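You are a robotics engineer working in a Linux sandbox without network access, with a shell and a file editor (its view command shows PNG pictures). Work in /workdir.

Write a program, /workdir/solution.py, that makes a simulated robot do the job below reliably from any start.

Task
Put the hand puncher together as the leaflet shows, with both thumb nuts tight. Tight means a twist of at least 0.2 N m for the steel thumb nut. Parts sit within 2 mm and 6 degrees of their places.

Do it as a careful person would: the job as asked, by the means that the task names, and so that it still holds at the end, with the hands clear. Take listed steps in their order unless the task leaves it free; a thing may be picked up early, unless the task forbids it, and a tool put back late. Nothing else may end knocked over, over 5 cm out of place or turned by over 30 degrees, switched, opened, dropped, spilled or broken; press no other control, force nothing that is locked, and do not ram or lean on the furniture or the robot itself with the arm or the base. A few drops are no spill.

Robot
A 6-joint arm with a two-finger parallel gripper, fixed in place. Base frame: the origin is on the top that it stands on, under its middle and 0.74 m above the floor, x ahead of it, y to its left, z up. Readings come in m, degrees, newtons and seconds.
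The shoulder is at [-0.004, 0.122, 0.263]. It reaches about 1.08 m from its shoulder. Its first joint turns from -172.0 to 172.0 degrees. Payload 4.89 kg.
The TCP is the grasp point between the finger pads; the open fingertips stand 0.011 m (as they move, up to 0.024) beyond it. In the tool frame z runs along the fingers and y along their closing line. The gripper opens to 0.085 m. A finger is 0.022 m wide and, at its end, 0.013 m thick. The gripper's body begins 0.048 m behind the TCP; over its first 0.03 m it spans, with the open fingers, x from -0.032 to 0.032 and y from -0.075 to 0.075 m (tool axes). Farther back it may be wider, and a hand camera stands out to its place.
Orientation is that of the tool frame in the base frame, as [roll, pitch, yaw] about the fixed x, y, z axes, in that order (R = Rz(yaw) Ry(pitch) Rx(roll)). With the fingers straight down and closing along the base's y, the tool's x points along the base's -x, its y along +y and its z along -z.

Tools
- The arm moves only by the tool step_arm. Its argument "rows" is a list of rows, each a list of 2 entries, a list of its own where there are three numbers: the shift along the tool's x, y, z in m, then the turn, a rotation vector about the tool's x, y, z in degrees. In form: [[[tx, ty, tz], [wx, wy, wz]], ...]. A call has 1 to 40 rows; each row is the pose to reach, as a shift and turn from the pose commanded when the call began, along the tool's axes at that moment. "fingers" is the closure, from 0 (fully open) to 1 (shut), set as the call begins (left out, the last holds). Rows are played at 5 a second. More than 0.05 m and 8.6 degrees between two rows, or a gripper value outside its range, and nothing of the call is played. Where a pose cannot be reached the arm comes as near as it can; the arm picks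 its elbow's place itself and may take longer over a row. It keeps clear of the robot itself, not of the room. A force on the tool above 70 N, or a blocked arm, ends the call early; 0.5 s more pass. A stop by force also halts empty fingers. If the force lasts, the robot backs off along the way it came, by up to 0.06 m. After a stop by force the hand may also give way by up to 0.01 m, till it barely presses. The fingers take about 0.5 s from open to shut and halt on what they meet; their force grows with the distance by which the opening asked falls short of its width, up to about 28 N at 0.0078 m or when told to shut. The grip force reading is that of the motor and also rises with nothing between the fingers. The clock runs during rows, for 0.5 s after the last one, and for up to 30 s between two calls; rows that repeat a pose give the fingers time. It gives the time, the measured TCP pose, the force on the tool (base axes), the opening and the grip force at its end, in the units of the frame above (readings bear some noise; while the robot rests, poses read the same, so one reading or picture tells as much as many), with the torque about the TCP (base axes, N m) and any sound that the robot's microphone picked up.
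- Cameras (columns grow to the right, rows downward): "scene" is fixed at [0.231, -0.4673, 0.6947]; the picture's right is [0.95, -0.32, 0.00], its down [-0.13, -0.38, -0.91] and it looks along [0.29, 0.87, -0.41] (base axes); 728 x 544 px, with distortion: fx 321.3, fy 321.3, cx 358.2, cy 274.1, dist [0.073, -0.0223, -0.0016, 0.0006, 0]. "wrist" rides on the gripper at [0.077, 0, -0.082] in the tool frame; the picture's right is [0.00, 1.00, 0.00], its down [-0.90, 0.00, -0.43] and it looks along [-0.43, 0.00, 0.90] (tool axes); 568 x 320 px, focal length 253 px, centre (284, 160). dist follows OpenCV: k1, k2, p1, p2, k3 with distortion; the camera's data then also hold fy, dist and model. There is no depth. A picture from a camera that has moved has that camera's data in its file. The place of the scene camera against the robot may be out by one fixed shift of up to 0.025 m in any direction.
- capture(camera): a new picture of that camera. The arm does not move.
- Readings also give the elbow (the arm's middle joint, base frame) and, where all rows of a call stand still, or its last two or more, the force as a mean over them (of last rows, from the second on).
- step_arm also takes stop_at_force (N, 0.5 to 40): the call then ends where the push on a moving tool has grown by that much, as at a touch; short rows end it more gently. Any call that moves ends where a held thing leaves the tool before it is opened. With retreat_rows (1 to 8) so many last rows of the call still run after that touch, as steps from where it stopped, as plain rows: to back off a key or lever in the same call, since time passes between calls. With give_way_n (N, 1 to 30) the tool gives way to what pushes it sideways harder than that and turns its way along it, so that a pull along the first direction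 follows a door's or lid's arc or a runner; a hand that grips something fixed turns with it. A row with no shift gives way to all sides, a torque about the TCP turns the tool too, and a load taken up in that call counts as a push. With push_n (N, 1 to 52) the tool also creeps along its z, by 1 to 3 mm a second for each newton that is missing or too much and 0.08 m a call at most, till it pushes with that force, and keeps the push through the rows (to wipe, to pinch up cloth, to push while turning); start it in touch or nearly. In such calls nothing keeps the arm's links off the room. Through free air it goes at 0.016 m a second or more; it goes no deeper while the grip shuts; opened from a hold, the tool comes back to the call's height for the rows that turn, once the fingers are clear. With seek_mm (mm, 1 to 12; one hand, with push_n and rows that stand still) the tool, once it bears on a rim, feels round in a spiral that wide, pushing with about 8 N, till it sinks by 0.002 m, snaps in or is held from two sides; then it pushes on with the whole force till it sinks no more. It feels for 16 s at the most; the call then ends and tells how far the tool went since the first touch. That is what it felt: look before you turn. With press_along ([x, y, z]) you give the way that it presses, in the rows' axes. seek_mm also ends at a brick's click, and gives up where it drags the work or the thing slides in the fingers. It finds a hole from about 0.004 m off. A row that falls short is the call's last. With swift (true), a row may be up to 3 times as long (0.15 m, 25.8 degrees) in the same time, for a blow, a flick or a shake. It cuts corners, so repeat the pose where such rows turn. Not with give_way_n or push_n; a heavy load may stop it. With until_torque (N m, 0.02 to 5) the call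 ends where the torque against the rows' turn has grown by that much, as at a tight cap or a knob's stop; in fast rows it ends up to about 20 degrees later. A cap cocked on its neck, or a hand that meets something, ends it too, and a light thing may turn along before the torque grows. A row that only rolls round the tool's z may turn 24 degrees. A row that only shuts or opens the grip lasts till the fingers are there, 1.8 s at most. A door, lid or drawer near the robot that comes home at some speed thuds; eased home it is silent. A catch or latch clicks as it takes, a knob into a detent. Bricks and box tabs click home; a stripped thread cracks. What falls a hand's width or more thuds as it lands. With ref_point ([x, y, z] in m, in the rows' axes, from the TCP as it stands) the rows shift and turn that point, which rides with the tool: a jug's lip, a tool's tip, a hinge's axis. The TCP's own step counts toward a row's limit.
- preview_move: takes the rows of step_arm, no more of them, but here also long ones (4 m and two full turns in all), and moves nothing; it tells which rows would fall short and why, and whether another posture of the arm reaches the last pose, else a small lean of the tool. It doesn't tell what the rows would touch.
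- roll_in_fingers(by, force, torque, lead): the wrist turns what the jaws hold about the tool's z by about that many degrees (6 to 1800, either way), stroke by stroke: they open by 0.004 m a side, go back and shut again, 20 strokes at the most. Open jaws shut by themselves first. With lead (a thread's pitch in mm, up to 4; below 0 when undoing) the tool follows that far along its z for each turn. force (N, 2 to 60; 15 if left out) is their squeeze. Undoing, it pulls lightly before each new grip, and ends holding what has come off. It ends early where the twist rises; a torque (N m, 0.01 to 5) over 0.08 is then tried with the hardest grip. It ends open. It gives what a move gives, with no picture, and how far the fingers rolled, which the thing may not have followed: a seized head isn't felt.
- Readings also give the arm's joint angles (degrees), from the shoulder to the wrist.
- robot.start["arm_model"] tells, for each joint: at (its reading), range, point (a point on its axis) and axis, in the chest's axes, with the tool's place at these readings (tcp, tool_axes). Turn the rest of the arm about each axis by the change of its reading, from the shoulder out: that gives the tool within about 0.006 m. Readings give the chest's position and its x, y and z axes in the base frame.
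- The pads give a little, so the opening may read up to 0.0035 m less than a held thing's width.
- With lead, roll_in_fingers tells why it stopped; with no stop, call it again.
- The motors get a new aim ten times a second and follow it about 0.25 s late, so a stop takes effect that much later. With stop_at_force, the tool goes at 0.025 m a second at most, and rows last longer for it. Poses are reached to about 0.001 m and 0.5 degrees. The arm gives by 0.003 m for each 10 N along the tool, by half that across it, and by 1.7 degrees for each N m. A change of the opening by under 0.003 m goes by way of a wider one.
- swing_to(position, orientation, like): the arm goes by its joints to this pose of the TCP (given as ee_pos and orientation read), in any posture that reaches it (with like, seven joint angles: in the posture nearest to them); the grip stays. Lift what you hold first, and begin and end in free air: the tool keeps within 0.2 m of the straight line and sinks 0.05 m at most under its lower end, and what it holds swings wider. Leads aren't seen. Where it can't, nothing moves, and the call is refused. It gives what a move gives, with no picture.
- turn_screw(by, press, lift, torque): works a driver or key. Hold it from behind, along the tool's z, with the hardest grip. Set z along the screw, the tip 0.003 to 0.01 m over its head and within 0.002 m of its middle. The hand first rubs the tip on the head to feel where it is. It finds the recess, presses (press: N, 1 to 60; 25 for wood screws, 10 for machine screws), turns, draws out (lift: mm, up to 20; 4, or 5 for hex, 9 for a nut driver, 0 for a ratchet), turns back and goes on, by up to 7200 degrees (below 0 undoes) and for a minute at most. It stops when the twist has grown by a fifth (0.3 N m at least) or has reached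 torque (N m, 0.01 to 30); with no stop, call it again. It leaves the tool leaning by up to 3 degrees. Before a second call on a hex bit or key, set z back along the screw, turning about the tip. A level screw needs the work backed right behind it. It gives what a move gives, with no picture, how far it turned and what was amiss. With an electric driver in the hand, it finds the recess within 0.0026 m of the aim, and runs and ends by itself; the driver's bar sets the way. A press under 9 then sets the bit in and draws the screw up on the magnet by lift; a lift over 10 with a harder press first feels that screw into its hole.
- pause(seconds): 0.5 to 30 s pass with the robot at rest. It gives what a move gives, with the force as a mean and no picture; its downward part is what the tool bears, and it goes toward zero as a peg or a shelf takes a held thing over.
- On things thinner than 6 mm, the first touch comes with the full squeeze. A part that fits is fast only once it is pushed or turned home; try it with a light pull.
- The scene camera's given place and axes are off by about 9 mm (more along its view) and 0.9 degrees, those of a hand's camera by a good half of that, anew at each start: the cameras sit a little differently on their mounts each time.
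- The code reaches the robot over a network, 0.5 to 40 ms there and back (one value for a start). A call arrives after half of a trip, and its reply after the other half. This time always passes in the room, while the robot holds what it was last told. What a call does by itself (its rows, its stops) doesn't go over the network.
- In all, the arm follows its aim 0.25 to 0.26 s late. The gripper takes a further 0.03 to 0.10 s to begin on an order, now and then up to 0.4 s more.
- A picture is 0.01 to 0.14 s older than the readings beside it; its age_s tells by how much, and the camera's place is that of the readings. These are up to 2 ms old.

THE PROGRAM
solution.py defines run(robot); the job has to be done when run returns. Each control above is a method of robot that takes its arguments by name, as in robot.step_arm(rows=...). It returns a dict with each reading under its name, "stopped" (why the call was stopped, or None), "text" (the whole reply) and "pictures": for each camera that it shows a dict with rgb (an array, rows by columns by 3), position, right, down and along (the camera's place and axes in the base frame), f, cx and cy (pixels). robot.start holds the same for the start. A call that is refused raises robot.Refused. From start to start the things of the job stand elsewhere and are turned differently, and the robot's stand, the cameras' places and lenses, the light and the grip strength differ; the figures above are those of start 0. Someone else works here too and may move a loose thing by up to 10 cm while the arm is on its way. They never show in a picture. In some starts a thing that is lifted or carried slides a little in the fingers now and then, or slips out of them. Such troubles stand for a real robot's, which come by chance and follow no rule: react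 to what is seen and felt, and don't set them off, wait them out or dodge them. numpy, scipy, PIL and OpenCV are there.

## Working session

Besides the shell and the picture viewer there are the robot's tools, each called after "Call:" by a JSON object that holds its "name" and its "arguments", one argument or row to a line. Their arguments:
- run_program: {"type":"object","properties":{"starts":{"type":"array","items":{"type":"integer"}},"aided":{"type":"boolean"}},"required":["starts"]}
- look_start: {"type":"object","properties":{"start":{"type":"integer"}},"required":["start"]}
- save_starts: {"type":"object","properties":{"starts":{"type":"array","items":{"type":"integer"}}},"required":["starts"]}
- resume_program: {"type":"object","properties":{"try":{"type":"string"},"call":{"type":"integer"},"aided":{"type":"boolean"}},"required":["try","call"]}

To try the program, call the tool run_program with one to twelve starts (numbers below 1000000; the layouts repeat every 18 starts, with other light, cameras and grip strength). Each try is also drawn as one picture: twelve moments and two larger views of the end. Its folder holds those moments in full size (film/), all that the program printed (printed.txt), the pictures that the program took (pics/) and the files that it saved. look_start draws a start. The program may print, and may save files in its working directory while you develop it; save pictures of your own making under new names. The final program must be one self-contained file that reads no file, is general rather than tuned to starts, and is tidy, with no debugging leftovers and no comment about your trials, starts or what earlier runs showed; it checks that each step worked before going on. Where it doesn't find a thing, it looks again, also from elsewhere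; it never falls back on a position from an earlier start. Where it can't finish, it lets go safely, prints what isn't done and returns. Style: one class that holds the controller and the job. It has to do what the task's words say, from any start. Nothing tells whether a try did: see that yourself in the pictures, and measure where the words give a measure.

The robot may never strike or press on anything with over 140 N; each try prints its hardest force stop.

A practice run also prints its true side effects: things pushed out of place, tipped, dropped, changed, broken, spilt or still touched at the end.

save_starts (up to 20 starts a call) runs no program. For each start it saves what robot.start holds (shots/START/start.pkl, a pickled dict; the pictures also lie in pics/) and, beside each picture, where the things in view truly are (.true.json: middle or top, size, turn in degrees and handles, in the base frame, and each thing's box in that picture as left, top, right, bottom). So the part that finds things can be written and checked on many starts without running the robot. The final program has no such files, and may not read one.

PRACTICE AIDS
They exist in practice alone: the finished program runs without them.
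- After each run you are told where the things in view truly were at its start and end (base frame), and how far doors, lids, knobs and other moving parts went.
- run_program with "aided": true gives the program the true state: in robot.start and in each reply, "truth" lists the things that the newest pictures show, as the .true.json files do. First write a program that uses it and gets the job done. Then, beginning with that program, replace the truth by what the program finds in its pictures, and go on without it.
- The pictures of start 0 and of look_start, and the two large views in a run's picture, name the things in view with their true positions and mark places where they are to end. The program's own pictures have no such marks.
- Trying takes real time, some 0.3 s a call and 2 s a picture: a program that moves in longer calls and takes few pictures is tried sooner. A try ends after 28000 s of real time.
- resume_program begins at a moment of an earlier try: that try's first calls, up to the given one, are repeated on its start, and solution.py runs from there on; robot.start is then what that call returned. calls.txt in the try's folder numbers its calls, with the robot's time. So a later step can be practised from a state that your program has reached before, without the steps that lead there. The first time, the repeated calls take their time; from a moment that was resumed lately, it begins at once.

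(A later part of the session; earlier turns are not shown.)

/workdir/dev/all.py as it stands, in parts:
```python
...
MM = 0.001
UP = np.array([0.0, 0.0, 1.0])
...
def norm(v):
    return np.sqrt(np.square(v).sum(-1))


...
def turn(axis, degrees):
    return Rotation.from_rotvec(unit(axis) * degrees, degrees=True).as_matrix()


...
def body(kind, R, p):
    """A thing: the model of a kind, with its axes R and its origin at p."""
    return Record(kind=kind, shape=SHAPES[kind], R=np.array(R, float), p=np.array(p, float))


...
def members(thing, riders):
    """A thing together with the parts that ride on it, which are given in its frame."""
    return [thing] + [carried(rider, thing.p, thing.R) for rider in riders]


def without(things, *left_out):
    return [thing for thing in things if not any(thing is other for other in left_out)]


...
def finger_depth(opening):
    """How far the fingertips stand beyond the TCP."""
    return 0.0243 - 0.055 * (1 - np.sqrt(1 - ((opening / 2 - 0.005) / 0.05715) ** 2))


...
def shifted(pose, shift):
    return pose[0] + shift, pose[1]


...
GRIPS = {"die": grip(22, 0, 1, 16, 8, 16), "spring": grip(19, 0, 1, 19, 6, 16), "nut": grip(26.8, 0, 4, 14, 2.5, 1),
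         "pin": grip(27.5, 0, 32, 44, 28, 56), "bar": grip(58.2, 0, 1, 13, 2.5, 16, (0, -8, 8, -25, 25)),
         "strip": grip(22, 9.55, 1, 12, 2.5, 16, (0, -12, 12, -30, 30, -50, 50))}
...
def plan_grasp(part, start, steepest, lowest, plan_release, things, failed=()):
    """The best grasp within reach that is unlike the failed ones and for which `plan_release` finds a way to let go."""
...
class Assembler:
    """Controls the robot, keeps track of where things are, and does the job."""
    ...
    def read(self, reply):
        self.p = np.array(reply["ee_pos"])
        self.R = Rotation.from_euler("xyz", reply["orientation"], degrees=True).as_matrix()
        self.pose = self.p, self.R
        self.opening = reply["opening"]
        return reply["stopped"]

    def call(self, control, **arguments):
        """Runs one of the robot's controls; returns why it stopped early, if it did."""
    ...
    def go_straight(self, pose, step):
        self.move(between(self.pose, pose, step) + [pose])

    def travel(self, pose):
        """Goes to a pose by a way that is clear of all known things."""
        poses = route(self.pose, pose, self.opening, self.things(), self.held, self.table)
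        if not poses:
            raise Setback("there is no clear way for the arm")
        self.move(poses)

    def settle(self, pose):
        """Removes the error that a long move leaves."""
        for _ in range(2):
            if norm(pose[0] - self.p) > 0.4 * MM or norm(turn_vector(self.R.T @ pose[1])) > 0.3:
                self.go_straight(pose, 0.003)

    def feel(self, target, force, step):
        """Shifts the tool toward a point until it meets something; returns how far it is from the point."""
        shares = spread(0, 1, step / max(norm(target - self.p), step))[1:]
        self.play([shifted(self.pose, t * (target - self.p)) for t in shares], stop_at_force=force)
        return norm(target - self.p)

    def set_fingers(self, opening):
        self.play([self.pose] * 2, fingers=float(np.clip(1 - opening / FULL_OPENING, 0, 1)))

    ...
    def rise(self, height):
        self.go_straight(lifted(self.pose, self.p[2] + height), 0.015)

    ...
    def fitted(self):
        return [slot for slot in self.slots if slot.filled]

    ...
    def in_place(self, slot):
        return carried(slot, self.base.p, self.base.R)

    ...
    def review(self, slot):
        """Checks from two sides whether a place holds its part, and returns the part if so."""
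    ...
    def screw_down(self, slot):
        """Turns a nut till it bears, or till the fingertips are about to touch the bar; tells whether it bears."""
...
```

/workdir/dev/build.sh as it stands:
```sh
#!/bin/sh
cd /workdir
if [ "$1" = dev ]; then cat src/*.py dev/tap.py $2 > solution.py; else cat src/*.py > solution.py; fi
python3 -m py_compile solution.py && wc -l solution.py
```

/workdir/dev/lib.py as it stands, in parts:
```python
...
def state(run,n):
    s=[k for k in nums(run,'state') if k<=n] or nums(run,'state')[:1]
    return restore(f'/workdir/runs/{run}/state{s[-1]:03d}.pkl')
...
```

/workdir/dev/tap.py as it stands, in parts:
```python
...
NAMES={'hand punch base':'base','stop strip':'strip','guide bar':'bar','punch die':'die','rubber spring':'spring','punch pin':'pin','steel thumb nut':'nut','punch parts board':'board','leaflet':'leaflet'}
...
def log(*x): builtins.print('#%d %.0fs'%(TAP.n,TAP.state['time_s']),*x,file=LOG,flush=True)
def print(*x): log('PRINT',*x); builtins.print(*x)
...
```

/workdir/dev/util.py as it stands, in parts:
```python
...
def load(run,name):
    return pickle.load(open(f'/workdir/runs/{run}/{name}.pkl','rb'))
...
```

```bash
cd /workdir && cat > dev/lab9.py <<'E'
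class Done(Exception): pass
def nutinfo(self):
    self.robot.capture(camera='wrist'); c=[t for t in TAP.truth if NAMES[t['name']]=='nut']; t=min(c,key=lambda t:norm(np.array(t['centre'])-self.p))
    b=[t['yaw'] for t in TAP.truth if NAMES[t['name']] in('base','bar')]
    return t,'nut %s y%s base %s'%((np.array(t['centre'])-self.p)@self.R*1000,t['yaw'],b)
def tz(): return TAP.state['wrist_torque'][2]
def labtighten(self,slot):
    nut=self.review(slot); nut=body("nut",np.eye(3),self.in_place(slot).p)
    others=self.scenery+self.loose+members(self.base,without(self.fitted(),slot))
    grasp=plan_grasp(nut,self.pose,1,GRIPS["nut"].lowest,lambda held,start:Record(cost=0),others)
    self.set_fingers(grasp.opening); self.travel(shifted(grasp.pose,0.025*UP)); self.feel(grasp.pose[0],6,0.003); self.settle(grasp.pose)
    log(nutinfo(self)[1]); self.screw_down(slot); log(nutinfo(self)[1])
    self.set_fingers(grasp.opening); self.settle(grasp.pose)
    home=self.pose; op=self.opening
    for dz,dx,dy,yaw,tip in TRIALS:
        self.set_fingers(op); axis=np.array(nutinfo(self)[0]['centre'])
        R=turn(UP,yaw)@home[1]@turn([0,1,0],tip); pose=(np.r_[axis[:2],home[0][2]+dz*MM]+R@np.array([dx,dy,0])*MM,R)
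        self.go_straight(pose,.003); self.settle(pose); self.set_fingers(0); self.set_fingers(0)
        v=[]
        for k in range(10):
            ref=((axis-self.p)@self.R).tolist(); down=-UP@self.R
            self.call('step_arm',rows=[[[0,0,0],(a*down).tolist()] for a in (2,4)],ref_point=ref)
            v.append(tz()+np.cross(self.p-axis,TAP.state['ft_force'])[2])
        log('TRIAL',dz,dx,dy,yaw,tip,'tips %.1f'%((self.p[2]-finger_depth(self.opening)-.045)*1000),'mean %.3f'%np.mean(v[2:]),np.round(v,2).tolist(),TAP.state['ft_force'],TAP.state['opening'],TAP.state['grip_force'],nutinfo(self)[1])
    for push,gap in ((25,.016),(45,.016),(45,.021)):
        self.set_fingers(op); self.rise(.025); self.set_fingers(gap); axis=np.array(nutinfo(self)[0]['centre'])
        pose=(np.r_[axis[:2],.060+finger_depth(gap)+.005],home[1]); self.go_straight(pose,.003); self.settle(pose)
        self.feel(pose[0]-.01*UP,4,MM); v=[]
        self.call('step_arm',rows=[[[0,0,0],[0,0,0]]]*3,push_n=push)
        for k in range(8):
            self.call('step_arm',rows=[[[0,0,0],[0,0,a]] for a in (2,4,6)],push_n=push); v.append(tz())
        log('PRESS',push,gap,'tips %.1f'%((self.p[2]-finger_depth(self.opening)-.045)*1000),'mean %.3f'%np.mean(v[2:]),np.round(v,2).tolist(),TAP.state['ft_force'],TAP.state['opening'],nutinfo(self)[1])
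    self.rise(.045); raise Done()
Assembler.tighten=labtighten
_run=run
def run(robot):
    try: _run(robot)
    except Done: pass
TRIALS=[(0,0,0,0,0),(0,0,0,0,0),(0,0,0,7,0),(-1.5,0,0,0,0),(3,0,0,0,0),(6,0,0,0,0),(0,5,0,0,0),(0,-5,0,0,0),(0,0,1.5,0,0),(2,0,0,0,12),(0,0,0,0,0)]
E
dev/build.sh dev dev/lab9.py
```

```text
1981 solution.py
```

Call:
{"name": "run_program", "arguments": {
  "starts": [1091,151],
  "aided": true
}}

```text
start 1091: the program ran to its end; ended at 1932 s after 1167 calls; force stops 2, the hardest at 70 N; side effects: hp nut0 is still touched; picture: runs/046_start1091/film.png
truly, at the start (base frame, m): hand punch base middle [0.425, -0.266, 0.027], turned 121.0 degrees; stop strip middle [0.753, -0.563, 0.016], turned -51.0 degrees; guide bar middle [0.685, -0.63, 0.016], turned 135.0 degrees; punch die middle [0.699, -0.442, 0.018], turned -55.0 degrees; rubber spring middle [0.566, -0.612, 0.01], turned -134.0 degrees; punch pin middle [0.625, -0.676, 0.024], turned -115.0 degrees; punch die middle [0.518, -0.524, 0.012], turned -135.0 degrees; rubber spring middle [0.575, -0.43, 0.01], turned -11.0 degrees; punch pin middle [0.465, -0.458, 0.024], turned -105.0 degrees; steel thumb nut middle [0.902, -0.601, 0.008], turned -96.0 degrees; plate cleaner flip lid middle [0.112, -0.676, 0.254], turned to 125.0 degrees (shut 0.0, open 140.0); plate cleaner cap middle [0.127, -0.651, 0.231], turned 150.0 degrees; plate cleaner bottle middle [0.127, -0.651, 0.119], turned 150.0 degrees; large printing plate middle [0.013, -0.376, 0.0], turned 135.0 degrees
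truly, at the end (base frame, m): hand punch base middle [0.423, -0.266, 0.027], turned 120.0 degrees; stop strip middle [0.413, -0.273, 0.024], turned 120.0 degrees; guide bar middle [0.42, -0.268, 0.038], turned 120.0 degrees; punch die middle [0.419, -0.229, 0.02], turned -55.0 degrees; rubber spring middle [0.566, -0.612, 0.01], turned -134.0 degrees; punch pin middle [0.625, -0.676, 0.024], turned -115.0 degrees; punch die middle [0.453, -0.288, 0.02], turned -128.0 degrees; rubber spring middle [0.575, -0.43, 0.01], turned -11.0 degrees; punch pin middle [0.465, -0.458, 0.024], turned -105.0 degrees; steel thumb nut middle [0.443, -0.345, 0.052], turned 118.0 degrees; steel thumb nut middle [0.365, -0.209, 0.052], turned -148.0 degrees; punch parts board middle [0.707, -0.552, 0.021], turned 135.0 degrees; leaflet middle [0.452, -0.718, 0.133], turned 141.0 degrees; large printing plate middle [0.013, -0.376, 0.0], turned 135.0 degrees; plate cleaner bottle middle [0.127, -0.651, 0.119], turned 150.0 degrees
truly, parts that move: plate cleaner flip lid turns from 0 (shut) to 140 (open) degrees: 125 at the start, 125 to 125 on the way, 125 at the end
Setback: the arm fell short of its aim.
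Setback: stopped in row 4: the held thing left the tool; the commanded pose is now the measured one.

start 151: the program ran to its end; ended at 3717 s after 2524 calls; force stops 0; side effects: none; picture: runs/046_start151/film.png
truly, at the start (base frame, m): hand punch base middle [0.484, 0.069, 0.027], turned 16.0 degrees; stop strip middle [0.986, -0.139, 0.007], turned -178.0 degrees; guide bar middle [0.936, -0.038, 0.016], turned 176.0 degrees; punch die middle [0.742, 0.058, 0.012], turned -110.0 degrees; rubber spring middle [0.912, 0.034, 0.019], turned -71.0 degrees; punch pin middle [0.662, -0.028, 0.024], turned -137.0 degrees; punch die middle [1.113, 0.061, 0.009], turned -83.0 degrees; rubber spring middle [0.591, -0.144, 0.01], turned 102.0 degrees; punch pin middle [0.54, -0.05, 0.024], turned -72.0 degrees; steel thumb nut middle [0.719, -0.044, 0.008], turned -156.0 degrees; steel thumb nut middle [0.834, -0.126, 0.008], turned 2.0 degrees
truly, at the end (base frame, m): hand punch base middle [0.478, 0.074, 0.027], turned 12.0 degrees; stop strip middle [0.475, 0.086, 0.024], turned 12.0 degrees; guide bar middle [0.477, 0.077, 0.038], turned 12.0 degrees; punch die middle [0.448, 0.052, 0.02], turned -107.0 degrees; rubber spring middle [0.912, 0.035, 0.019], turned -71.0 degrees; punch pin middle [0.662, -0.028, 0.024], turned -137.0 degrees; rubber spring middle [0.591, -0.144, 0.01], turned 102.0 degrees; punch pin middle [0.54, -0.05, 0.024], turned -72.0 degrees; steel thumb nut middle [0.397, 0.079, 0.052], turned 162.0 degrees; steel thumb nut middle [0.55, 0.113, 0.052], turned -5.0 degrees
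truly, parts that move: plate cleaner flip lid turns from 0 (shut) to 140 (open) degrees: 125 at the start, 125 to 125 on the way, 125 at the end
Setback: the die is not where it was.
Setback: the arm fell short of its aim.
Setback: stopped in row 4: the held thing left the tool; the commanded pose is now the measured one.
Setback: stopped in row 5: the held thing left the tool; the commanded pose is now the measured one.
Setback: the arm fell short of its aim.
Setback: the arm fell short of its aim.
Setback: stopped in row 5: the held thing left the tool; the commanded pose is now the measured one.
Setback: the arm fell short of its aim.
Not done: fit a spring, fit a spring, fit a pin, fit a pin, tighten a nut, tighten a nut.
```

```bash
cd /workdir && for d in $(ls -dt runs/*/ | head -2); do echo $d; tac $d/log.txt | sed '/seated ok/q' | tac | grep -v "seek None" | cut -c1-260; done
```

```text
runs/046_start151/
#2274 3434s seated ok | support 0.80 colour 0.94 nut t1/0 d[-0.1 0.6 1.0] off [0.59 0.38 0.67] cpu0
#2280 3445s nut [-0.57 -2.05 19.59] y163.0 base [13.0, 13.0]
#2281 3457s     roll_in_fingers  the twist at the wrist rose to the torque asked for 17.0 [-0.2  0.   0.3]
#2282 3457s nut [-0.52 -0.48 19.7 ] y163.0 base [13.0, 12.0]
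#2303 3478s TRIAL 0 0 0 0 0 tips 2.9 mean 0.105 [0.09, 0.04, 0.01, 0.05, 0.23, 0.2, 0.16, 0.13, 0.06, 0.0] [-0.7, 0.2, -3.2] 0.0269 19.5 nut [ 0.28 -0.45 19.6 ] y162.0 base [13.0, 12.0]
#2321 3497s TRIAL 0 0 0 0 0 tips 3.1 mean 0.131 [0.09, 0.09, -0.02, 0.14, 0.25, 0.18, 0.17, 0.18, 0.08, 0.06] [-0.9, -0.5, 0.7] 0.0268 20.0 nut [ 1.76 -0.33 19.79] y162.0 base [13.0, 12.0]
#2339 3515s TRIAL 0 0 0 7 0 tips 2.0 mean 0.111 [0.2, 0.11, 0.06, 0.07, 0.01, 0.16, 0.23, 0.16, 0.13, 0.07] [2.4, 1.3, 0.6] 0.0268 20.0 nut [ 0.03 -0.41 18.7 ] y162.0 base [13.0, 12.0]
#2357 3534s TRIAL -1.5 0 0 0 0 tips 1.4 mean 0.101 [0.13, 0.03, 0.05, -0.06, 0.2, 0.16, 0.19, 0.16, 0.07, 0.04] [0.5, -0.3, -0.8] 0.0268 20.2 nut [-0.07  0.36 18.1 ] y162.0 base [13.0, 12.0]
#2375 3552s TRIAL 3 0 0 0 0 tips 6.1 mean 0.110 [0.04, 0.08, 0.03, -0.01, 0.17, 0.22, 0.14, 0.12, 0.12, 0.1] [-2.7, 2.2, 0.6] 0.0269 19.2 nut [-0.23  0.41 22.8 ] y162.0 base [13.0, 12.0]
#2393 3570s TRIAL 6 0 0 0 0 tips 8.4 mean 0.127 [0.13, 0.04, 0.05, 0.08, 0.15, 0.2, 0.21, 0.17, 0.1, 0.06] [0.0, -0.1, -0.2] 0.0269 19.7 nut [ 0.87  0.13 25.1 ] y162.0 base [13.0, 12.0]
#2411 3589s TRIAL 0 5 0 0 0 tips 2.0 mean 0.123 [0.14, 0.08, 0.04, 0.01, 0.23, 0.18, 0.16, 0.16, 0.12, 0.06] [1.3, 0.0, -1.7] 0.0269 20.2 nut [-4.13  0.37 18.71] y162.0 base [13.0, 12.0]
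#2429 3607s TRIAL 0 -5 0 0 0 tips 2.8 mean 0.106 [0.11, 0.05, 0.03, 0.04, 0.2, 0.18, 0.15, 0.13, 0.09, 0.03] [0.6, 0.0, -0.4] 0.0266 19.8 nut [ 5.21  0.45 19.49] y162.0 base [13.0, 12.0]
#2447 3625s TRIAL 0 0 1.5 0 0 tips 3.4 mean 0.100 [0.11, 0.01, 0.01, 0.02, 0.14, 0.22, 0.2, 0.13, 0.11, -0.02] [-0.8, -3.5, 0.0] 0.0269 19.8 nut [-0.72 -0.02 20.1 ] y162.0 base [12.0, 12.0]
#2464 3642s TRIAL 2 0 0 0 12 tips 4.5 mean 0.131 [0.13, 0.06, 0.02, 0.08, 0.2, 0.2, 0.18, 0.17, 0.11, 0.09] [-0.6, 0.4, 0.9] 0.0268 19.5 nut [-4.65 -0.2  20.68] y162.0 base [12.0, 12.0]
#2482 3660s TRIAL 0 0 0 0 0 tips 3.3 mean 0.119 [0.11, 0.02, 0.07, -0.05, 0.22, 0.25, 0.17, 0.12, 0.11, 0.06] [-3.3, 2.3, 0.1] 0.0266 19.9 nut [ 0.51 -0.02 20.  ] y162.0 base [12.0, 12.0]
#2500 3683s PRESS 25 0.016 tips 14.5 mean 0.137 [-0.14, 0.08, 0.12, 0.13, 0.15, 0.17, 0.11, 0.14] [1.2, 1.3, 25.6] 0.0165 nut [ 0.9  -0.14 31.7 ] y162.0 base [12.0, 12.0]
#2518 3707s PRESS 45 0.016 tips 14.3 mean 0.245 [0.18, 0.21, 0.27, 0.24, 0.25, 0.22, 0.22, 0.27] [-6.7, -0.7, 45.2] 0.018 nut [ 0.89  0.16 31.49] y162.0 base [12.0, 12.0]
#2520 3711s PRINT Setback: the arm fell short of its aim.
#2524 3716s PRINT Not done: fit a spring, fit a spring, fit a pin, fit a pin, tighten a nut, tighten a nut.
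runs/046_start1091/
#906 1602s seated ok | support 0.87 colour 0.94 nut t2/0 d[0.1 -0.6 2.1] off [ 0.74 -0.39  1.75] cpu0
#912 1612s nut [ 0.03  0.38 19.2 ] y125.0 base [120.0, 120.0]
#913 1649s     roll_in_fingers  the twist at the wrist rose to the torque asked for 155.0 [ 0.1  0.4 -0.8]
#914 1649s nut [-0.26 -0.04 17.3 ] y124.0 base [120.0, 120.0]
#934 1675s TRIAL 0 0 0 0 0 tips 3.5 mean 0.123 [0.21, 0.17, 0.07, 0.07, 0.01, 0.09, 0.2, 0.19, 0.18, 0.17] [1.6, -4.2, 0.3] 0.0269 21.4 nut [ 0.55 -0.26 20.2 ] y124.0 base [120.0, 120.0]
#952 1694s TRIAL 0 0 0 0 0 tips 2.2 mean 0.125 [0.13, 0.15, 0.13, 0.06, 0.02, 0.09, 0.23, 0.18, 0.16, 0.13] [0.1, 0.9, -0.3] 0.0268 21.3 nut [ 0.19 -0.31 18.9 ] y124.0 base [120.0, 120.0]
#970 1713s TRIAL 0 0 0 7 0 tips 2.9 mean 0.115 [0.23, 0.24, 0.18, 0.11, 0.14, 0.01, -0.06, 0.12, 0.22, 0.2] [-0.1, 0.0, 1.5] 0.0269 21.6 nut [ 0.35 -0.32 19.6 ] y124.0 base [120.0, 120.0]
#988 1731s TRIAL -1.5 0 0 0 0 tips 0.7 mean 0.122 [0.17, 0.17, 0.1, 0.01, 0.05, 0.1, 0.16, 0.21, 0.2, 0.14] [0.0, -1.5, 0.3] 0.027 21.5 nut [-0.57 -0.32 17.4 ] y124.0 base [120.0, 120.0]
#1006 1749s TRIAL 3 0 0 0 0 tips 5.5 mean 0.135 [0.19, 0.16, 0.16, 0.12, 0.02, 0.05, 0.2, 0.2, 0.2, 0.13] [-0.4, 0.0, 0.3] 0.0267 22.2 nut [-0.31 -0.4  22.2 ] y123.0 base [120.0, 120.0]
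#1024 1767s TRIAL 6 0 0 0 0 tips 8.3 mean 0.140 [0.18, 0.07, 0.11, 0.12, 0.05, 0.05, 0.18, 0.28, 0.18, 0.15] [0.4, -0.2, -0.6] 0.027 21.7 nut [ 0.36 -0.43 25.  ] y123.0 base [120.0, 120.0]
#1042 1787s TRIAL 0 5 0 0 0 tips 2.8 mean 0.103 [0.17, 0.13, 0.04, 0.09, -0.02, 0.02, 0.13, 0.2, 0.18, 0.18] [-0.2, -1.3, 0.1] 0.0268 21.4 nut [-5.07 -0.57 19.5 ] y123.0 base [120.0, 120.0]
#1060 1806s TRIAL 0 -5 0 0 0 tips 1.3 mean 0.110 [0.22, 0.1, 0.09, 0.05, -0.01, -0.01, 0.17, 0.26, 0.21, 0.12] [0.5, -5.5, 0.2] 0.0268 21.4 nut [ 5.75 -0.31 18.  ] y123.0 base [120.0, 120.0]
#1077 1823s TRIAL 0 0 1.5 0 0 tips 1.2 mean 0.131 [0.16, 0.19, 0.15, 0.06, 0.04, 0.01, 0.15, 0.25, 0.21, 0.17] [-2.1, 2.5, 0.1] 0.0272 21.9 nut [-1.26  0.42 17.89] y123.0 base [120.0, 120.0]
#1095 1841s TRIAL 2 0 0 0 12 tips 4.4 mean 0.139 [0.19, 0.17, 0.14, 0.08, 0.07, -0.01, 0.21, 0.24, 0.21, 0.15] [-2.2, 4.4, 0.3] 0.027 21.8 nut [-4.8   0.32 20.55] y123.0 base [120.0, 120.0]
#1113 1860s TRIAL 0 0 0 0 0 tips 1.8 mean 0.106 [0.23, 0.19, 0.12, 0.08, -0.02, -0.03, 0.14, 0.23, 0.2, 0.13] [1.7, 1.9, -3.2] 0.0268 21.7 nut [ 0.04  0.38 18.5 ] y122.0 base [120.0, 120.0]
#1121 1872s     step_arm seek stopped in row 3: the force on the tool passed its limit at 70 N (the   [ 0.5 -0.7  1.1]
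#1130 1881s PRESS 25 0.016 tips 14.8 mean 0.148 [0.1, 0.08, 0.15, 0.18, 0.14, 0.15, 0.16, 0.11] [-4.9, 1.8, 23.8] 0.016 nut [ 0.86 -1.47 32.  ] y122.0 base [120.0, 120.0]
#1147 1905s     step_arm seek stopped in row 3: the force on the tool passed its limit at 70 N (the   [ 0.2 -1.1  3.1]
#1148 1905s PRESS 45 0.016 tips 17.2 mean 0.302 [0.2, 0.24, 0.3, 0.34, 0.37, 0.39, 0.42, -0.01] [0.2, -1.1, 3.1] 0.0164 nut [ 2.19 -1.72 34.42] y122.0 base [120.0, 120.0]
#1159 1921s     step_arm seek stopped in row 3: the held thing left the tool; the commanded pose is   [-0.6  0.   6.5]
#1166 1930s PRESS 45 0.021 tips -17.5 mean 0.103 [-0.04, 0.0, -0.11, 0.25, 0.18, 0.0, 0.18, 0.12] [-2.1, -2.8, 30.5] 0.0848 nut [  0.8   -4.78 -13.6 ] y118.0 base [120.0, 120.0]
#1167 1932s Traceback (most recent call last):
  File "solution.py", line 1936, in run
    try: Assembler(TAP).run()
         ~~~~~~~~~~~~~~~~~~^^
  File "solution.py", line 1854, in run
    self.assemble()
    ~~~~~~~~~~~~~^^
  File "solution.py", line 1822, in assemble
    self.tighten(nut)
    ~~~~~~~~~~~~^^^^^
  File "solution.py", line 1975, in labtighten
    self.rise(.045); raise Done()
                     ^^^^^^^^^^^^
<run_path>.Done
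```

```bash
cd /workdir && for d in runs/046_start1091 runs/046_start151; do echo $d; grep -E "TRIAL|PRESS|roll_in|^#[0-9]+ [0-9]+s nut|PRINT" $d/log.txt | sed -E 's/\[[^]]*\] 0\.0[0-9]* [0-9.]* nut \[[^]]*\]//; s/the twist at the wrist rose to the//' | cut -c1-190 | head -48; done
```

```text
runs/046_start1091
#235 554s     roll_in_fingers  None 1060.0 [-1.1 -0.5  0.2]
#236 630s     roll_in_fingers   torque asked for 1006.0 [-0.4  0.5  0.7]
#262 739s     roll_in_fingers  None 1010.0 [-0.4 -0.1 -0.1]
#263 814s     roll_in_fingers   torque asked for 1031.0 [0.1 0.3 0.3]
#277 833s nut [-0.  -0.  18.9] y138.0 base [121.0, 121.0]
#278 845s     roll_in_fingers   torque asked for 2.0 [-0.6  0.   0.3]
#279 845s nut [-0.31  0.05 17.9 ] y138.0 base [121.0, 121.0]
#300 866s TRIAL 0 0 0 0 0 tips 1.5 mean 0.120 [0.04, -0.04, 0.15, 0.22, 0.15, 0.15, 0.15, 0.07, 0.03, 0.04]  y137.0 base [121.0, 121.0]
#318 887s TRIAL 0 0 0 0 0 tips 2.5 mean 0.120 [0.08, -0.03, 0.06, 0.23, 0.24, 0.18, 0.09, 0.13, 0.05, -0.02]  y136.0 base [121.0, 121.0]
#335 905s TRIAL 0 0 0 7 0 tips 1.7 mean 0.120 [0.12, 0.07, 0.0, 0.03, 0.09, 0.25, 0.21, 0.18, 0.14, 0.06]  y135.0 base [121.0, 121.0]
#353 924s TRIAL -1.5 0 0 0 0 tips 0.7 mean 0.121 [0.1, 0.06, 0.01, 0.22, 0.27, 0.2, 0.13, 0.06, 0.08, 0.0]  y135.0 base [121.0, 121.0]
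#371 942s TRIAL 3 0 0 0 0 tips 5.3 mean 0.133 [0.09, 0.04, 0.01, 0.19, 0.23, 0.2, 0.17, 0.12, 0.08, 0.06]  y134.0 base [121.0, 121.0]
#389 960s TRIAL 6 0 0 0 0 tips 8.1 mean 0.128 [0.05, 0.03, -0.04, 0.13, 0.25, 0.18, 0.18, 0.14, 0.1, 0.08]  y134.0 base [121.0, 120.0]
#407 978s TRIAL 0 5 0 0 0 tips 2.3 mean 0.104 [0.1, 0.08, -0.02, 0.12, 0.29, 0.15, 0.17, 0.09, 0.03, 0.01]  y133.0 base [120.0, 120.0]
#425 996s TRIAL 0 -5 0 0 0 tips 1.2 mean 0.115 [0.1, 0.06, 0.04, 0.14, 0.22, 0.19, 0.1, 0.1, 0.11, 0.02]  y133.0 base [120.0, 120.0]
#443 1015s TRIAL 0 0 1.5 0 0 tips 1.2 mean 0.114 [0.1, 0.07, 0.01, 0.08, 0.17, 0.17, 0.16, 0.14, 0.11, 0.07]  y132.0 base [120.0, 120.0]
#461 1034s TRIAL 2 0 0 0 12 tips 3.9 mean 0.104 [0.12, 0.12, 0.01, 0.07, 0.21, 0.22, 0.13, 0.14, 0.03, 0.02]  y132.0 base [120.0, 120.0]
#479 1054s TRIAL 0 0 0 0 0 tips 1.7 mean 0.113 [0.13, 0.02, -0.01, 0.09, 0.16, 0.21, 0.11, 0.17, 0.11, 0.06]  y132.0 base [120.0, 120.0]
#497 1077s PRESS 25 0.016 tips 14.7 mean 0.130 [0.0, 0.1, 0.08, 0.14, 0.12, 0.17, 0.15, 0.12] [-7.1, -0.3, 25.9] 0.0162 nut [ 2.69 -2.02 31.87] y132.0 base [120.0, 120.0]
#515 1100s PRESS 45 0.016 tips 14.5 mean 0.342 [0.09, 0.1, 0.21, 0.27, 0.33, 0.37, 0.45, 0.42] [-20.2, -4.7, 43.3] 0.0162 nut [ 6.17 -2.14 31.68] y131.0 base [120.0, 120.0]
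#517 1104s PRINT Setback: the arm fell short of its aim.
#580 1203s nut [ 0.06  0.41 19.5 ] y132.0 base [120.0, 120.0]
#581 1214s     roll_in_fingers   torque asked for 2.0 [-0.2  0.1  0.1]
#582 1214s nut [ 0.05 -0.44 17.8 ] y131.0 base [120.0, 120.0]
#603 1236s TRIAL 0 0 0 0 0 tips 1.8 mean 0.106 [0.15, 0.27, 0.13, 0.2, 0.06, 0.06, -0.04, 0.06, 0.19, 0.19]  y131.0 base [120.0, 120.0]
#621 1256s TRIAL 0 0 0 0 0 tips 2.0 mean 0.141 [0.16, 0.22, 0.2, 0.18, 0.14, 0.07, 0.03, 0.04, 0.23, 0.24]  y130.0 base [120.0, 120.0]
#639 1275s TRIAL 0 0 0 7 0 tips 3.0 mean 0.121 [0.03, -0.04, 0.15, 0.22, 0.18, 0.17, 0.1, 0.11, 0.07, -0.03]  y130.0 base [120.0, 120.0]
#657 1293s TRIAL -1.5 0 0 0 0 tips 0.9 mean 0.136 [0.06, 0.26, 0.21, 0.2, 0.16, 0.09, -0.01, 0.04, 0.16, 0.24]  y129.0 base [120.0, 120.0]
#675 1311s TRIAL 3 0 0 0 0 tips 5.2 mean 0.122 [0.05, 0.16, 0.18, 0.2, 0.15, 0.09, 0.06, -0.05, 0.12, 0.23]  y129.0 base [120.0, 120.0]
#692 1327s TRIAL 6 0 0 0 0 tips 8.4 mean 0.136 [0.03, 0.15, 0.23, 0.2, 0.18, 0.08, 0.11, -0.02, 0.07, 0.24]  y129.0 base [120.0, 120.0]
#709 1345s TRIAL 0 5 0 0 0 tips 1.8 mean 0.120 [0.0, 0.19, 0.26, 0.13, 0.15, 0.1, 0.06, -0.05, 0.11, 0.19]  y128.0 base [120.0, 120.0]
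#725 1361s TRIAL 0 -5 0 0 0 tips 2.7 mean 0.147 [-0.04, 0.16, 0.22, 0.21, 0.15, 0.14, 0.07, -0.01, 0.12, 0.27]  y128.0 base [120.0, 120.0]
#743 1379s TRIAL 0 0 1.5 0 0 tips 3.5 mean 0.134 [0.02, 0.13, 0.25, 0.2, 0.14, 0.1, 0.05, 0.02, 0.09, 0.21]  y128.0 base [120.0, 120.0]
#761 1397s TRIAL 2 0 0 0 12 tips 4.5 mean 0.131 [0.01, 0.14, 0.23, 0.2, 0.16, 0.06, 0.12, -0.0, 0.04, 0.24]  y127.0 base [120.0, 120.0]
#779 1415s TRIAL 0 0 0 0 0 tips 3.0 mean 0.110 [0.01, 0.15, 0.27, 0.12, 0.1, 0.14, 0.04, 0.03, -0.04, 0.21]  y127.0 base [120.0, 120.0]
#797 1437s PRESS 25 0.016 tips 14.9 mean 0.140 [0.08, 0.07, 0.1, 0.17, 0.16, 0.13, 0.13, 0.15] [-7.8, -0.3, 25.9] 0.0162 nut [-1.31  2.19 32.1 ] y127.0 base [120.0, 120.0]
#815 1460s PRESS 45 0.016 tips 3.7 mean 0.208 [0.02, 0.15, 0.15, 0.26, 0.26, 0.26, 0.21, 0.11] [0.3, 0.3, 10.5] 0.0452 nut [-2.56 -5.53 18.25] y125.0 base [120.0, 120.0]
#833 1485s PRESS 45 0.021 tips 14.1 mean 0.243 [-0.01, 0.15, 0.2, 0.24, 0.16, 0.23, 0.27, 0.36] [-19.2, 4.7, 44.7] 0.0231 nut [-4.15  1.17 30.97] y125.0 base [120.0, 120.0]
#834 1486s PRINT Setback: stopped in row 4: the held thing left the tool; the commanded pose is now the measured one.
#912 1612s nut [ 0.03  0.38 19.2 ] y125.0 base [120.0, 120.0]
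#913 1649s     roll_in_fingers   torque asked for 155.0 [ 0.1  0.4 -0.8]
#914 1649s nut [-0.26 -0.04 17.3 ] y124.0 base [120.0, 120.0]
#934 1675s TRIAL 0 0 0 0 0 tips 3.5 mean 0.123 [0.21, 0.17, 0.07, 0.07, 0.01, 0.09, 0.2, 0.19, 0.18, 0.17]  y124.0 base [120.0, 120.0]
#952 1694s TRIAL 0 0 0 0 0 tips 2.2 mean 0.125 [0.13, 0.15, 0.13, 0.06, 0.02, 0.09, 0.23, 0.18, 0.16, 0.13]  y124.0 base [120.0, 120.0]
#970 1713s TRIAL 0 0 0 7 0 tips 2.9 mean 0.115 [0.23, 0.24, 0.18, 0.11, 0.14, 0.01, -0.06, 0.12, 0.22, 0.2]  y124.0 base [120.0, 120.0]
#988 1731s TRIAL -1.5 0 0 0 0 tips 0.7 mean 0.122 [0.17, 0.17, 0.1, 0.01, 0.05, 0.1, 0.16, 0.21, 0.2, 0.14]  y124.0 base [120.0, 120.0]
#1006 1749s TRIAL 3 0 0 0 0 tips 5.5 mean 0.135 [0.19, 0.16, 0.16, 0.12, 0.02, 0.05, 0.2, 0.2, 0.2, 0.13]  y123.0 base [120.0, 120.0]
#1024 1767s TRIAL 6 0 0 0 0 tips 8.3 mean 0.140 [0.18, 0.07, 0.11, 0.12, 0.05, 0.05, 0.18, 0.28, 0.18, 0.15]  y123.0 base [120.0, 120.0]
runs/046_start151
#35 87s PRINT Setback: the die is not where it was.
#232 566s     roll_in_fingers  None 1120.0 [-0.8 -0.3 -0.8]
#233 625s     roll_in_fingers  None 900.0 [-0.5  0.1 -0.4]
#260 748s     roll_in_fingers  None 1100.0 [-0.1  0.3 -1. ]
#261 821s     roll_in_fingers   torque asked for 955.0 [-1.3  0.1 -0.3]
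#277 843s nut [ 0.65 -1.43 19.2 ] y-118.0 base [16.0, 16.0]
#278 856s     roll_in_fingers   torque asked for 42.0 [-0.6  1.6  0.7]
#279 856s nut [ 0.65  0.04 21.1 ] y-177.0 base [16.0, 16.0]
#300 877s TRIAL 0 0 0 0 0 tips 3.3 mean 0.109 [0.18, 0.14, 0.13, 0.09, 0.05, -0.01, 0.21, 0.14, 0.13, 0.14]  y-178.0 base [16.0, 16.0]
#318 897s TRIAL 0 0 0 0 0 tips 2.7 mean 0.097 [0.18, 0.2, 0.06, 0.05, -0.01, 0.03, 0.05, 0.27, 0.2, 0.13]  y-179.0 base [16.0, 16.0]
#334 912s TRIAL 0 0 0 7 0 tips 2.0 mean 0.126 [0.09, 0.24, 0.24, 0.14, 0.07, 0.11, 0.04, -0.0, 0.15, 0.25]  y-180.0 base [16.0, 16.0]
#352 931s TRIAL -1.5 0 0 0 0 tips 1.5 mean 0.129 [0.17, 0.2, 0.12, 0.07, 0.1, 0.05, 0.06, 0.19, 0.26, 0.19]  y179.0 base [16.0, 16.0]
#370 951s TRIAL 3 0 0 0 0 tips 5.4 mean 0.095 [0.15, 0.17, 0.12, 0.14, 0.05, -0.0, -0.02, 0.12, 0.22, 0.13]  y178.0 base [16.0, 16.0]
#386 968s TRIAL 6 0 0 0 0 tips 8.9 mean 0.118 [0.18, 0.19, 0.18, 0.17, 0.11, 0.07, -0.02, 0.05, 0.22, 0.16]  y178.0 base [16.0, 16.0]
#404 986s TRIAL 0 5 0 0 0 tips 2.7 mean 0.129 [0.24, 0.23, 0.16, 0.15, 0.12, -0.05, 0.02, 0.15, 0.26, 0.23]  y177.0 base [16.0, 16.0]
#422 1003s TRIAL 0 -5 0 0 0 tips 3.4 mean 0.140 [0.15, 0.21, 0.2, 0.14, 0.15, 0.12, 0.02, 0.07, 0.22, 0.19]  y176.0 base [16.0, 16.0]
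#440 1022s TRIAL 0 0 1.5 0 0 tips 2.6 mean 0.113 [0.18, 0.23, 0.21, 0.11, 0.12, 0.05, -0.01, 0.01, 0.23, 0.19]  y176.0 base [16.0, 16.0]
#458 1041s TRIAL 2 0 0 0 12 tips 5.5 mean 0.095 [0.13, 0.25, 0.05, 0.13, 0.1, 0.12, -0.02, -0.01, 0.17, 0.23]  y175.0 base [16.0, 16.0]
#476 1059s TRIAL 0 0 0 0 0 tips 2.7 mean 0.115 [0.09, 0.2, 0.15, 0.13, 0.1, 0.12, -0.01, 0.02, 0.19, 0.22]  y175.0 base [16.0, 16.0]
#494 1081s PRESS 25 0.016 tips 14.6 mean 0.105 [0.11, 0.11, 0.14, 0.1, 0.12, 0.06, 0.07, 0.14] [1.0, -3.3, 24.9] 0.0172 nut [ 2.91  0.05 31.78] y175.0 base [16.0, 16.0]
#512 1104s PRESS 45 0.016 tips 14.4 mean 0.273 [0.19, 0.28, 0.32, 0.27, 0.22, 0.25, 0.3, 0.28] [-0.5, -3.2, 43.0] 0.0177 nut [ 3.14 -0.48 31.58] y175.0 base [16.0, 16.0]
#514 1108s PRINT Setback: the arm fell short of its aim.
#577 1205s nut [ 0.89 -0.5  19.11] y175.0 base [16.0, 16.0]
#578 1217s     roll_in_fingers   torque asked for 2.0 [0.7 0.1 0.9]
#579 1217s nut [ 0.48 -0.63 18.1 ] y175.0 base [16.0, 16.0]
#600 1239s TRIAL 0 0 0 0 0 tips 2.9 mean 0.116 [0.07, 0.21, 0.13, 0.18, 0.13, 0.09, 0.04, -0.01, 0.16, 0.21]  y174.0 base [16.0, 16.0]
#618 1258s TRIAL 0 0 0 0 0 tips 2.1 mean 0.123 [0.08, 0.19, 0.18, 0.17, 0.09, 0.11, 0.08, -0.01, 0.13, 0.24]  y174.0 base [16.0, 16.0]
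#636 1278s TRIAL 0 0 0 7 0 tips 2.4 mean 0.105 [0.08, -0.01, 0.17, 0.13, 0.12, 0.15, 0.14, 0.08, 0.03, 0.02]  y174.0 base [16.0, 15.0]
#654 1296s TRIAL -1.5 0 0 0 0 tips 0.3 mean 0.130 [0.08, 0.22, 0.27, 0.15, 0.14, 0.11, 0.09, 0.02, 0.07, 0.19]  y171.0 base [16.0, 15.0]
#672 1314s TRIAL 3 0 0 0 0 tips 6.5 mean 0.093 [-0.0, 0.16, 0.1, 0.2, 0.09, 0.07, 0.07, 0.05, 0.03, 0.13]  y171.0 base [16.0, 15.0]
#690 1333s TRIAL 6 0 0 0 0 tips 8.7 mean 0.096 [0.0, 0.08, 0.12, 0.2, 0.16, 0.04, 0.05, 0.05, 0.05, 0.09]  y171.0 base [16.0, 15.0]
#708 1351s TRIAL 0 5 0 0 0 tips 1.4 mean 0.123 [0.02, 0.05, 0.3, 0.2, 0.17, 0.09, 0.07, -0.01, -0.02, 0.19]  y171.0 base [16.0, 15.0]
#726 1369s TRIAL 0 -5 0 0 0 tips 2.2 mean 0.130 [0.01, 0.13, 0.25, 0.19, 0.13, 0.15, 0.08, 0.06, -0.0, 0.2]  y171.0 base [16.0, 15.0]
#744 1388s TRIAL 0 0 1.5 0 0 tips 2.7 mean 0.112 [0.03, 0.04, 0.14, 0.17, 0.17, 0.14, 0.13, 0.04, -0.03, 0.14]  y170.0 base [15.0, 15.0]
#762 1406s TRIAL 2 0 0 0 12 tips 3.6 mean 0.126 [0.03, 0.05, 0.22, 0.18, 0.17, 0.16, 0.1, 0.04, -0.01, 0.15]  y170.0 base [15.0, 15.0]
#780 1424s TRIAL 0 0 0 0 0 tips 2.4 mean 0.107 [-0.0, 0.06, 0.22, 0.18, 0.13, 0.12, 0.07, 0.0, -0.01, 0.14]  y170.0 base [15.0, 15.0]
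#798 1447s PRESS 25 0.016 tips 14.7 mean 0.128 [0.05, 0.16, 0.15, 0.16, 0.11, 0.1, 0.12, 0.13] [-4.3, 1.0, 25.9] 0.016 nut [ 0.88  0.78 31.91] y170.0 base [15.0, 15.0]
#816 1470s PRESS 45 0.016 tips 14.5 mean 0.255 [0.17, 0.22, 0.29, 0.3, 0.12, 0.28, 0.17, 0.37] [-11.5, 3.7, 44.9] 0.0173 nut [-1.16  0.25 31.71] y170.0 base [15.0, 15.0]
#834 1496s PRESS 45 0.021 tips 6.3 mean 0.183 [0.16, 0.25, 0.25, 0.3, 0.25, 0.22, 0.12, -0.04] [-0.1, -6.8, 4.9] 0.0333 nut [-0.89  0.57 22.42] y169.0 base [15.0, 15.0]
#835 1497s PRINT Setback: stopped in row 4: the held thing left the tool; the commanded pose is now the measured one.
#913 1616s nut [-0.43  1.37 19.4 ] y169.0 base [14.0, 14.0]
#914 1648s     roll_in_fingers   torque asked for 159.0 [0.5 0.1 0. ]
#915 1648s nut [ 0.65 -0.01 18.  ] y168.0 base [14.0, 14.0]
#936 1671s TRIAL 0 0 0 0 0 tips 3.5 mean 0.133 [0.02, 0.02, 0.2, 0.21, 0.2, 0.13, 0.13, 0.08, 0.03, 0.06]  y168.0 base [14.0, 14.0]
#954 1690s TRIAL 0 0 0 0 0 tips 1.9 mean 0.130 [0.06, -0.04, 0.11, 0.23, 0.19, 0.18, 0.12, 0.09, 0.01, 0.11]  y168.0 base [14.0, 14.0]
#972 1709s TRIAL 0 0 0 7 0 tips 1.2 mean 0.127 [0.15, 0.02, 0.05, 0.07, 0.22, 0.19, 0.19, 0.18, 0.06, 0.05]  y168.0 base [14.0, 14.0]
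#990 1728s TRIAL -1.5 0 0 0 0 tips 1.5 mean 0.130 [0.0, -0.01, 0.13, 0.26, 0.17, 0.17, 0.11, 0.07, 0.05, 0.08]  y168.0 base [14.0, 14.0]
#1008 1747s TRIAL 3 0 0 0 0 tips 5.2 mean 0.130 [0.08, -0.03, 0.1, 0.26, 0.16, 0.18, 0.13, 0.09, 0.04, 0.08]  y168.0 base [14.0, 14.0]
```

```bash
cd /workdir && cat > /tmp/t.py <<'E'
import glob,re,os,pickle,numpy as np
out=[]
for p in('028','029','031','034','039','044'):
  for r in sorted(glob.glob(f'/workdir/runs/{p}_start*/log.txt')):
    g=[]
    for m in re.finditer(r'#(\d+) \d+s pick support [\d.]+ open 2[5-8]',open(r).read()):
        f=r.replace('log.txt','v%03d.pkl'%int(m[1]))
        if os.path.exists(f): g.append(pickle.load(open(f,'rb'))['state']['grip_force'])
    if g: out.append((round(float(np.median(g)),1),r.split('start')[1][:-8]))
print(sorted(out))
E
timeout 100 python3 /tmp/t.py
```

```text
[(19.9, '151'), (19.9, '173'), (21.4, '148'), (21.6, '139'), (21.8, '1091'), (21.9, '118'), (21.9, '144'), (22.6, '167'), (22.8, '105'), (23.5, '147'), (23.9, '110'), (23.9, '112'), (23.9, '166'), (24.1, '123'), (24.6, '168'), (24.8, '106'), (24.8, '115'), (25.6, '149'), (26.0, '117'), (26.1, '107'), (26.9, '145'), (27.6, '129'), (28.9, '125'), (29.6, '127'), (29.7, '111'), (29.8, '143'), (30.8, '121'), (30.9, '175'), (31.7, '128'), (32.0, '119'), (32.3, '126'), (32.7, '1054'), (33.8, '174'), (34.6, '133'), (34.8, '142'), (34.9, '104'), (35.0, '170'), (35.1, '124'), (35.2, '140'), (35.8, '113'), (35.8, '136'), (36.0, '120'), (36.5, '116'), (36.6, '134'), (36.7, '130'), (37.0, '131'), (37.1, '172'), (37.9, '150'), (39.7, '108'), (39.7, '122'), (40.8, '132'), (41.4, '146'), (41.6, '165'), (41.7, '109'), (41.9, '114'), (42.7, '141'), (42.7, '176'), (43.9, '138'), (43.9, '164'), (43.9, '169')]
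```

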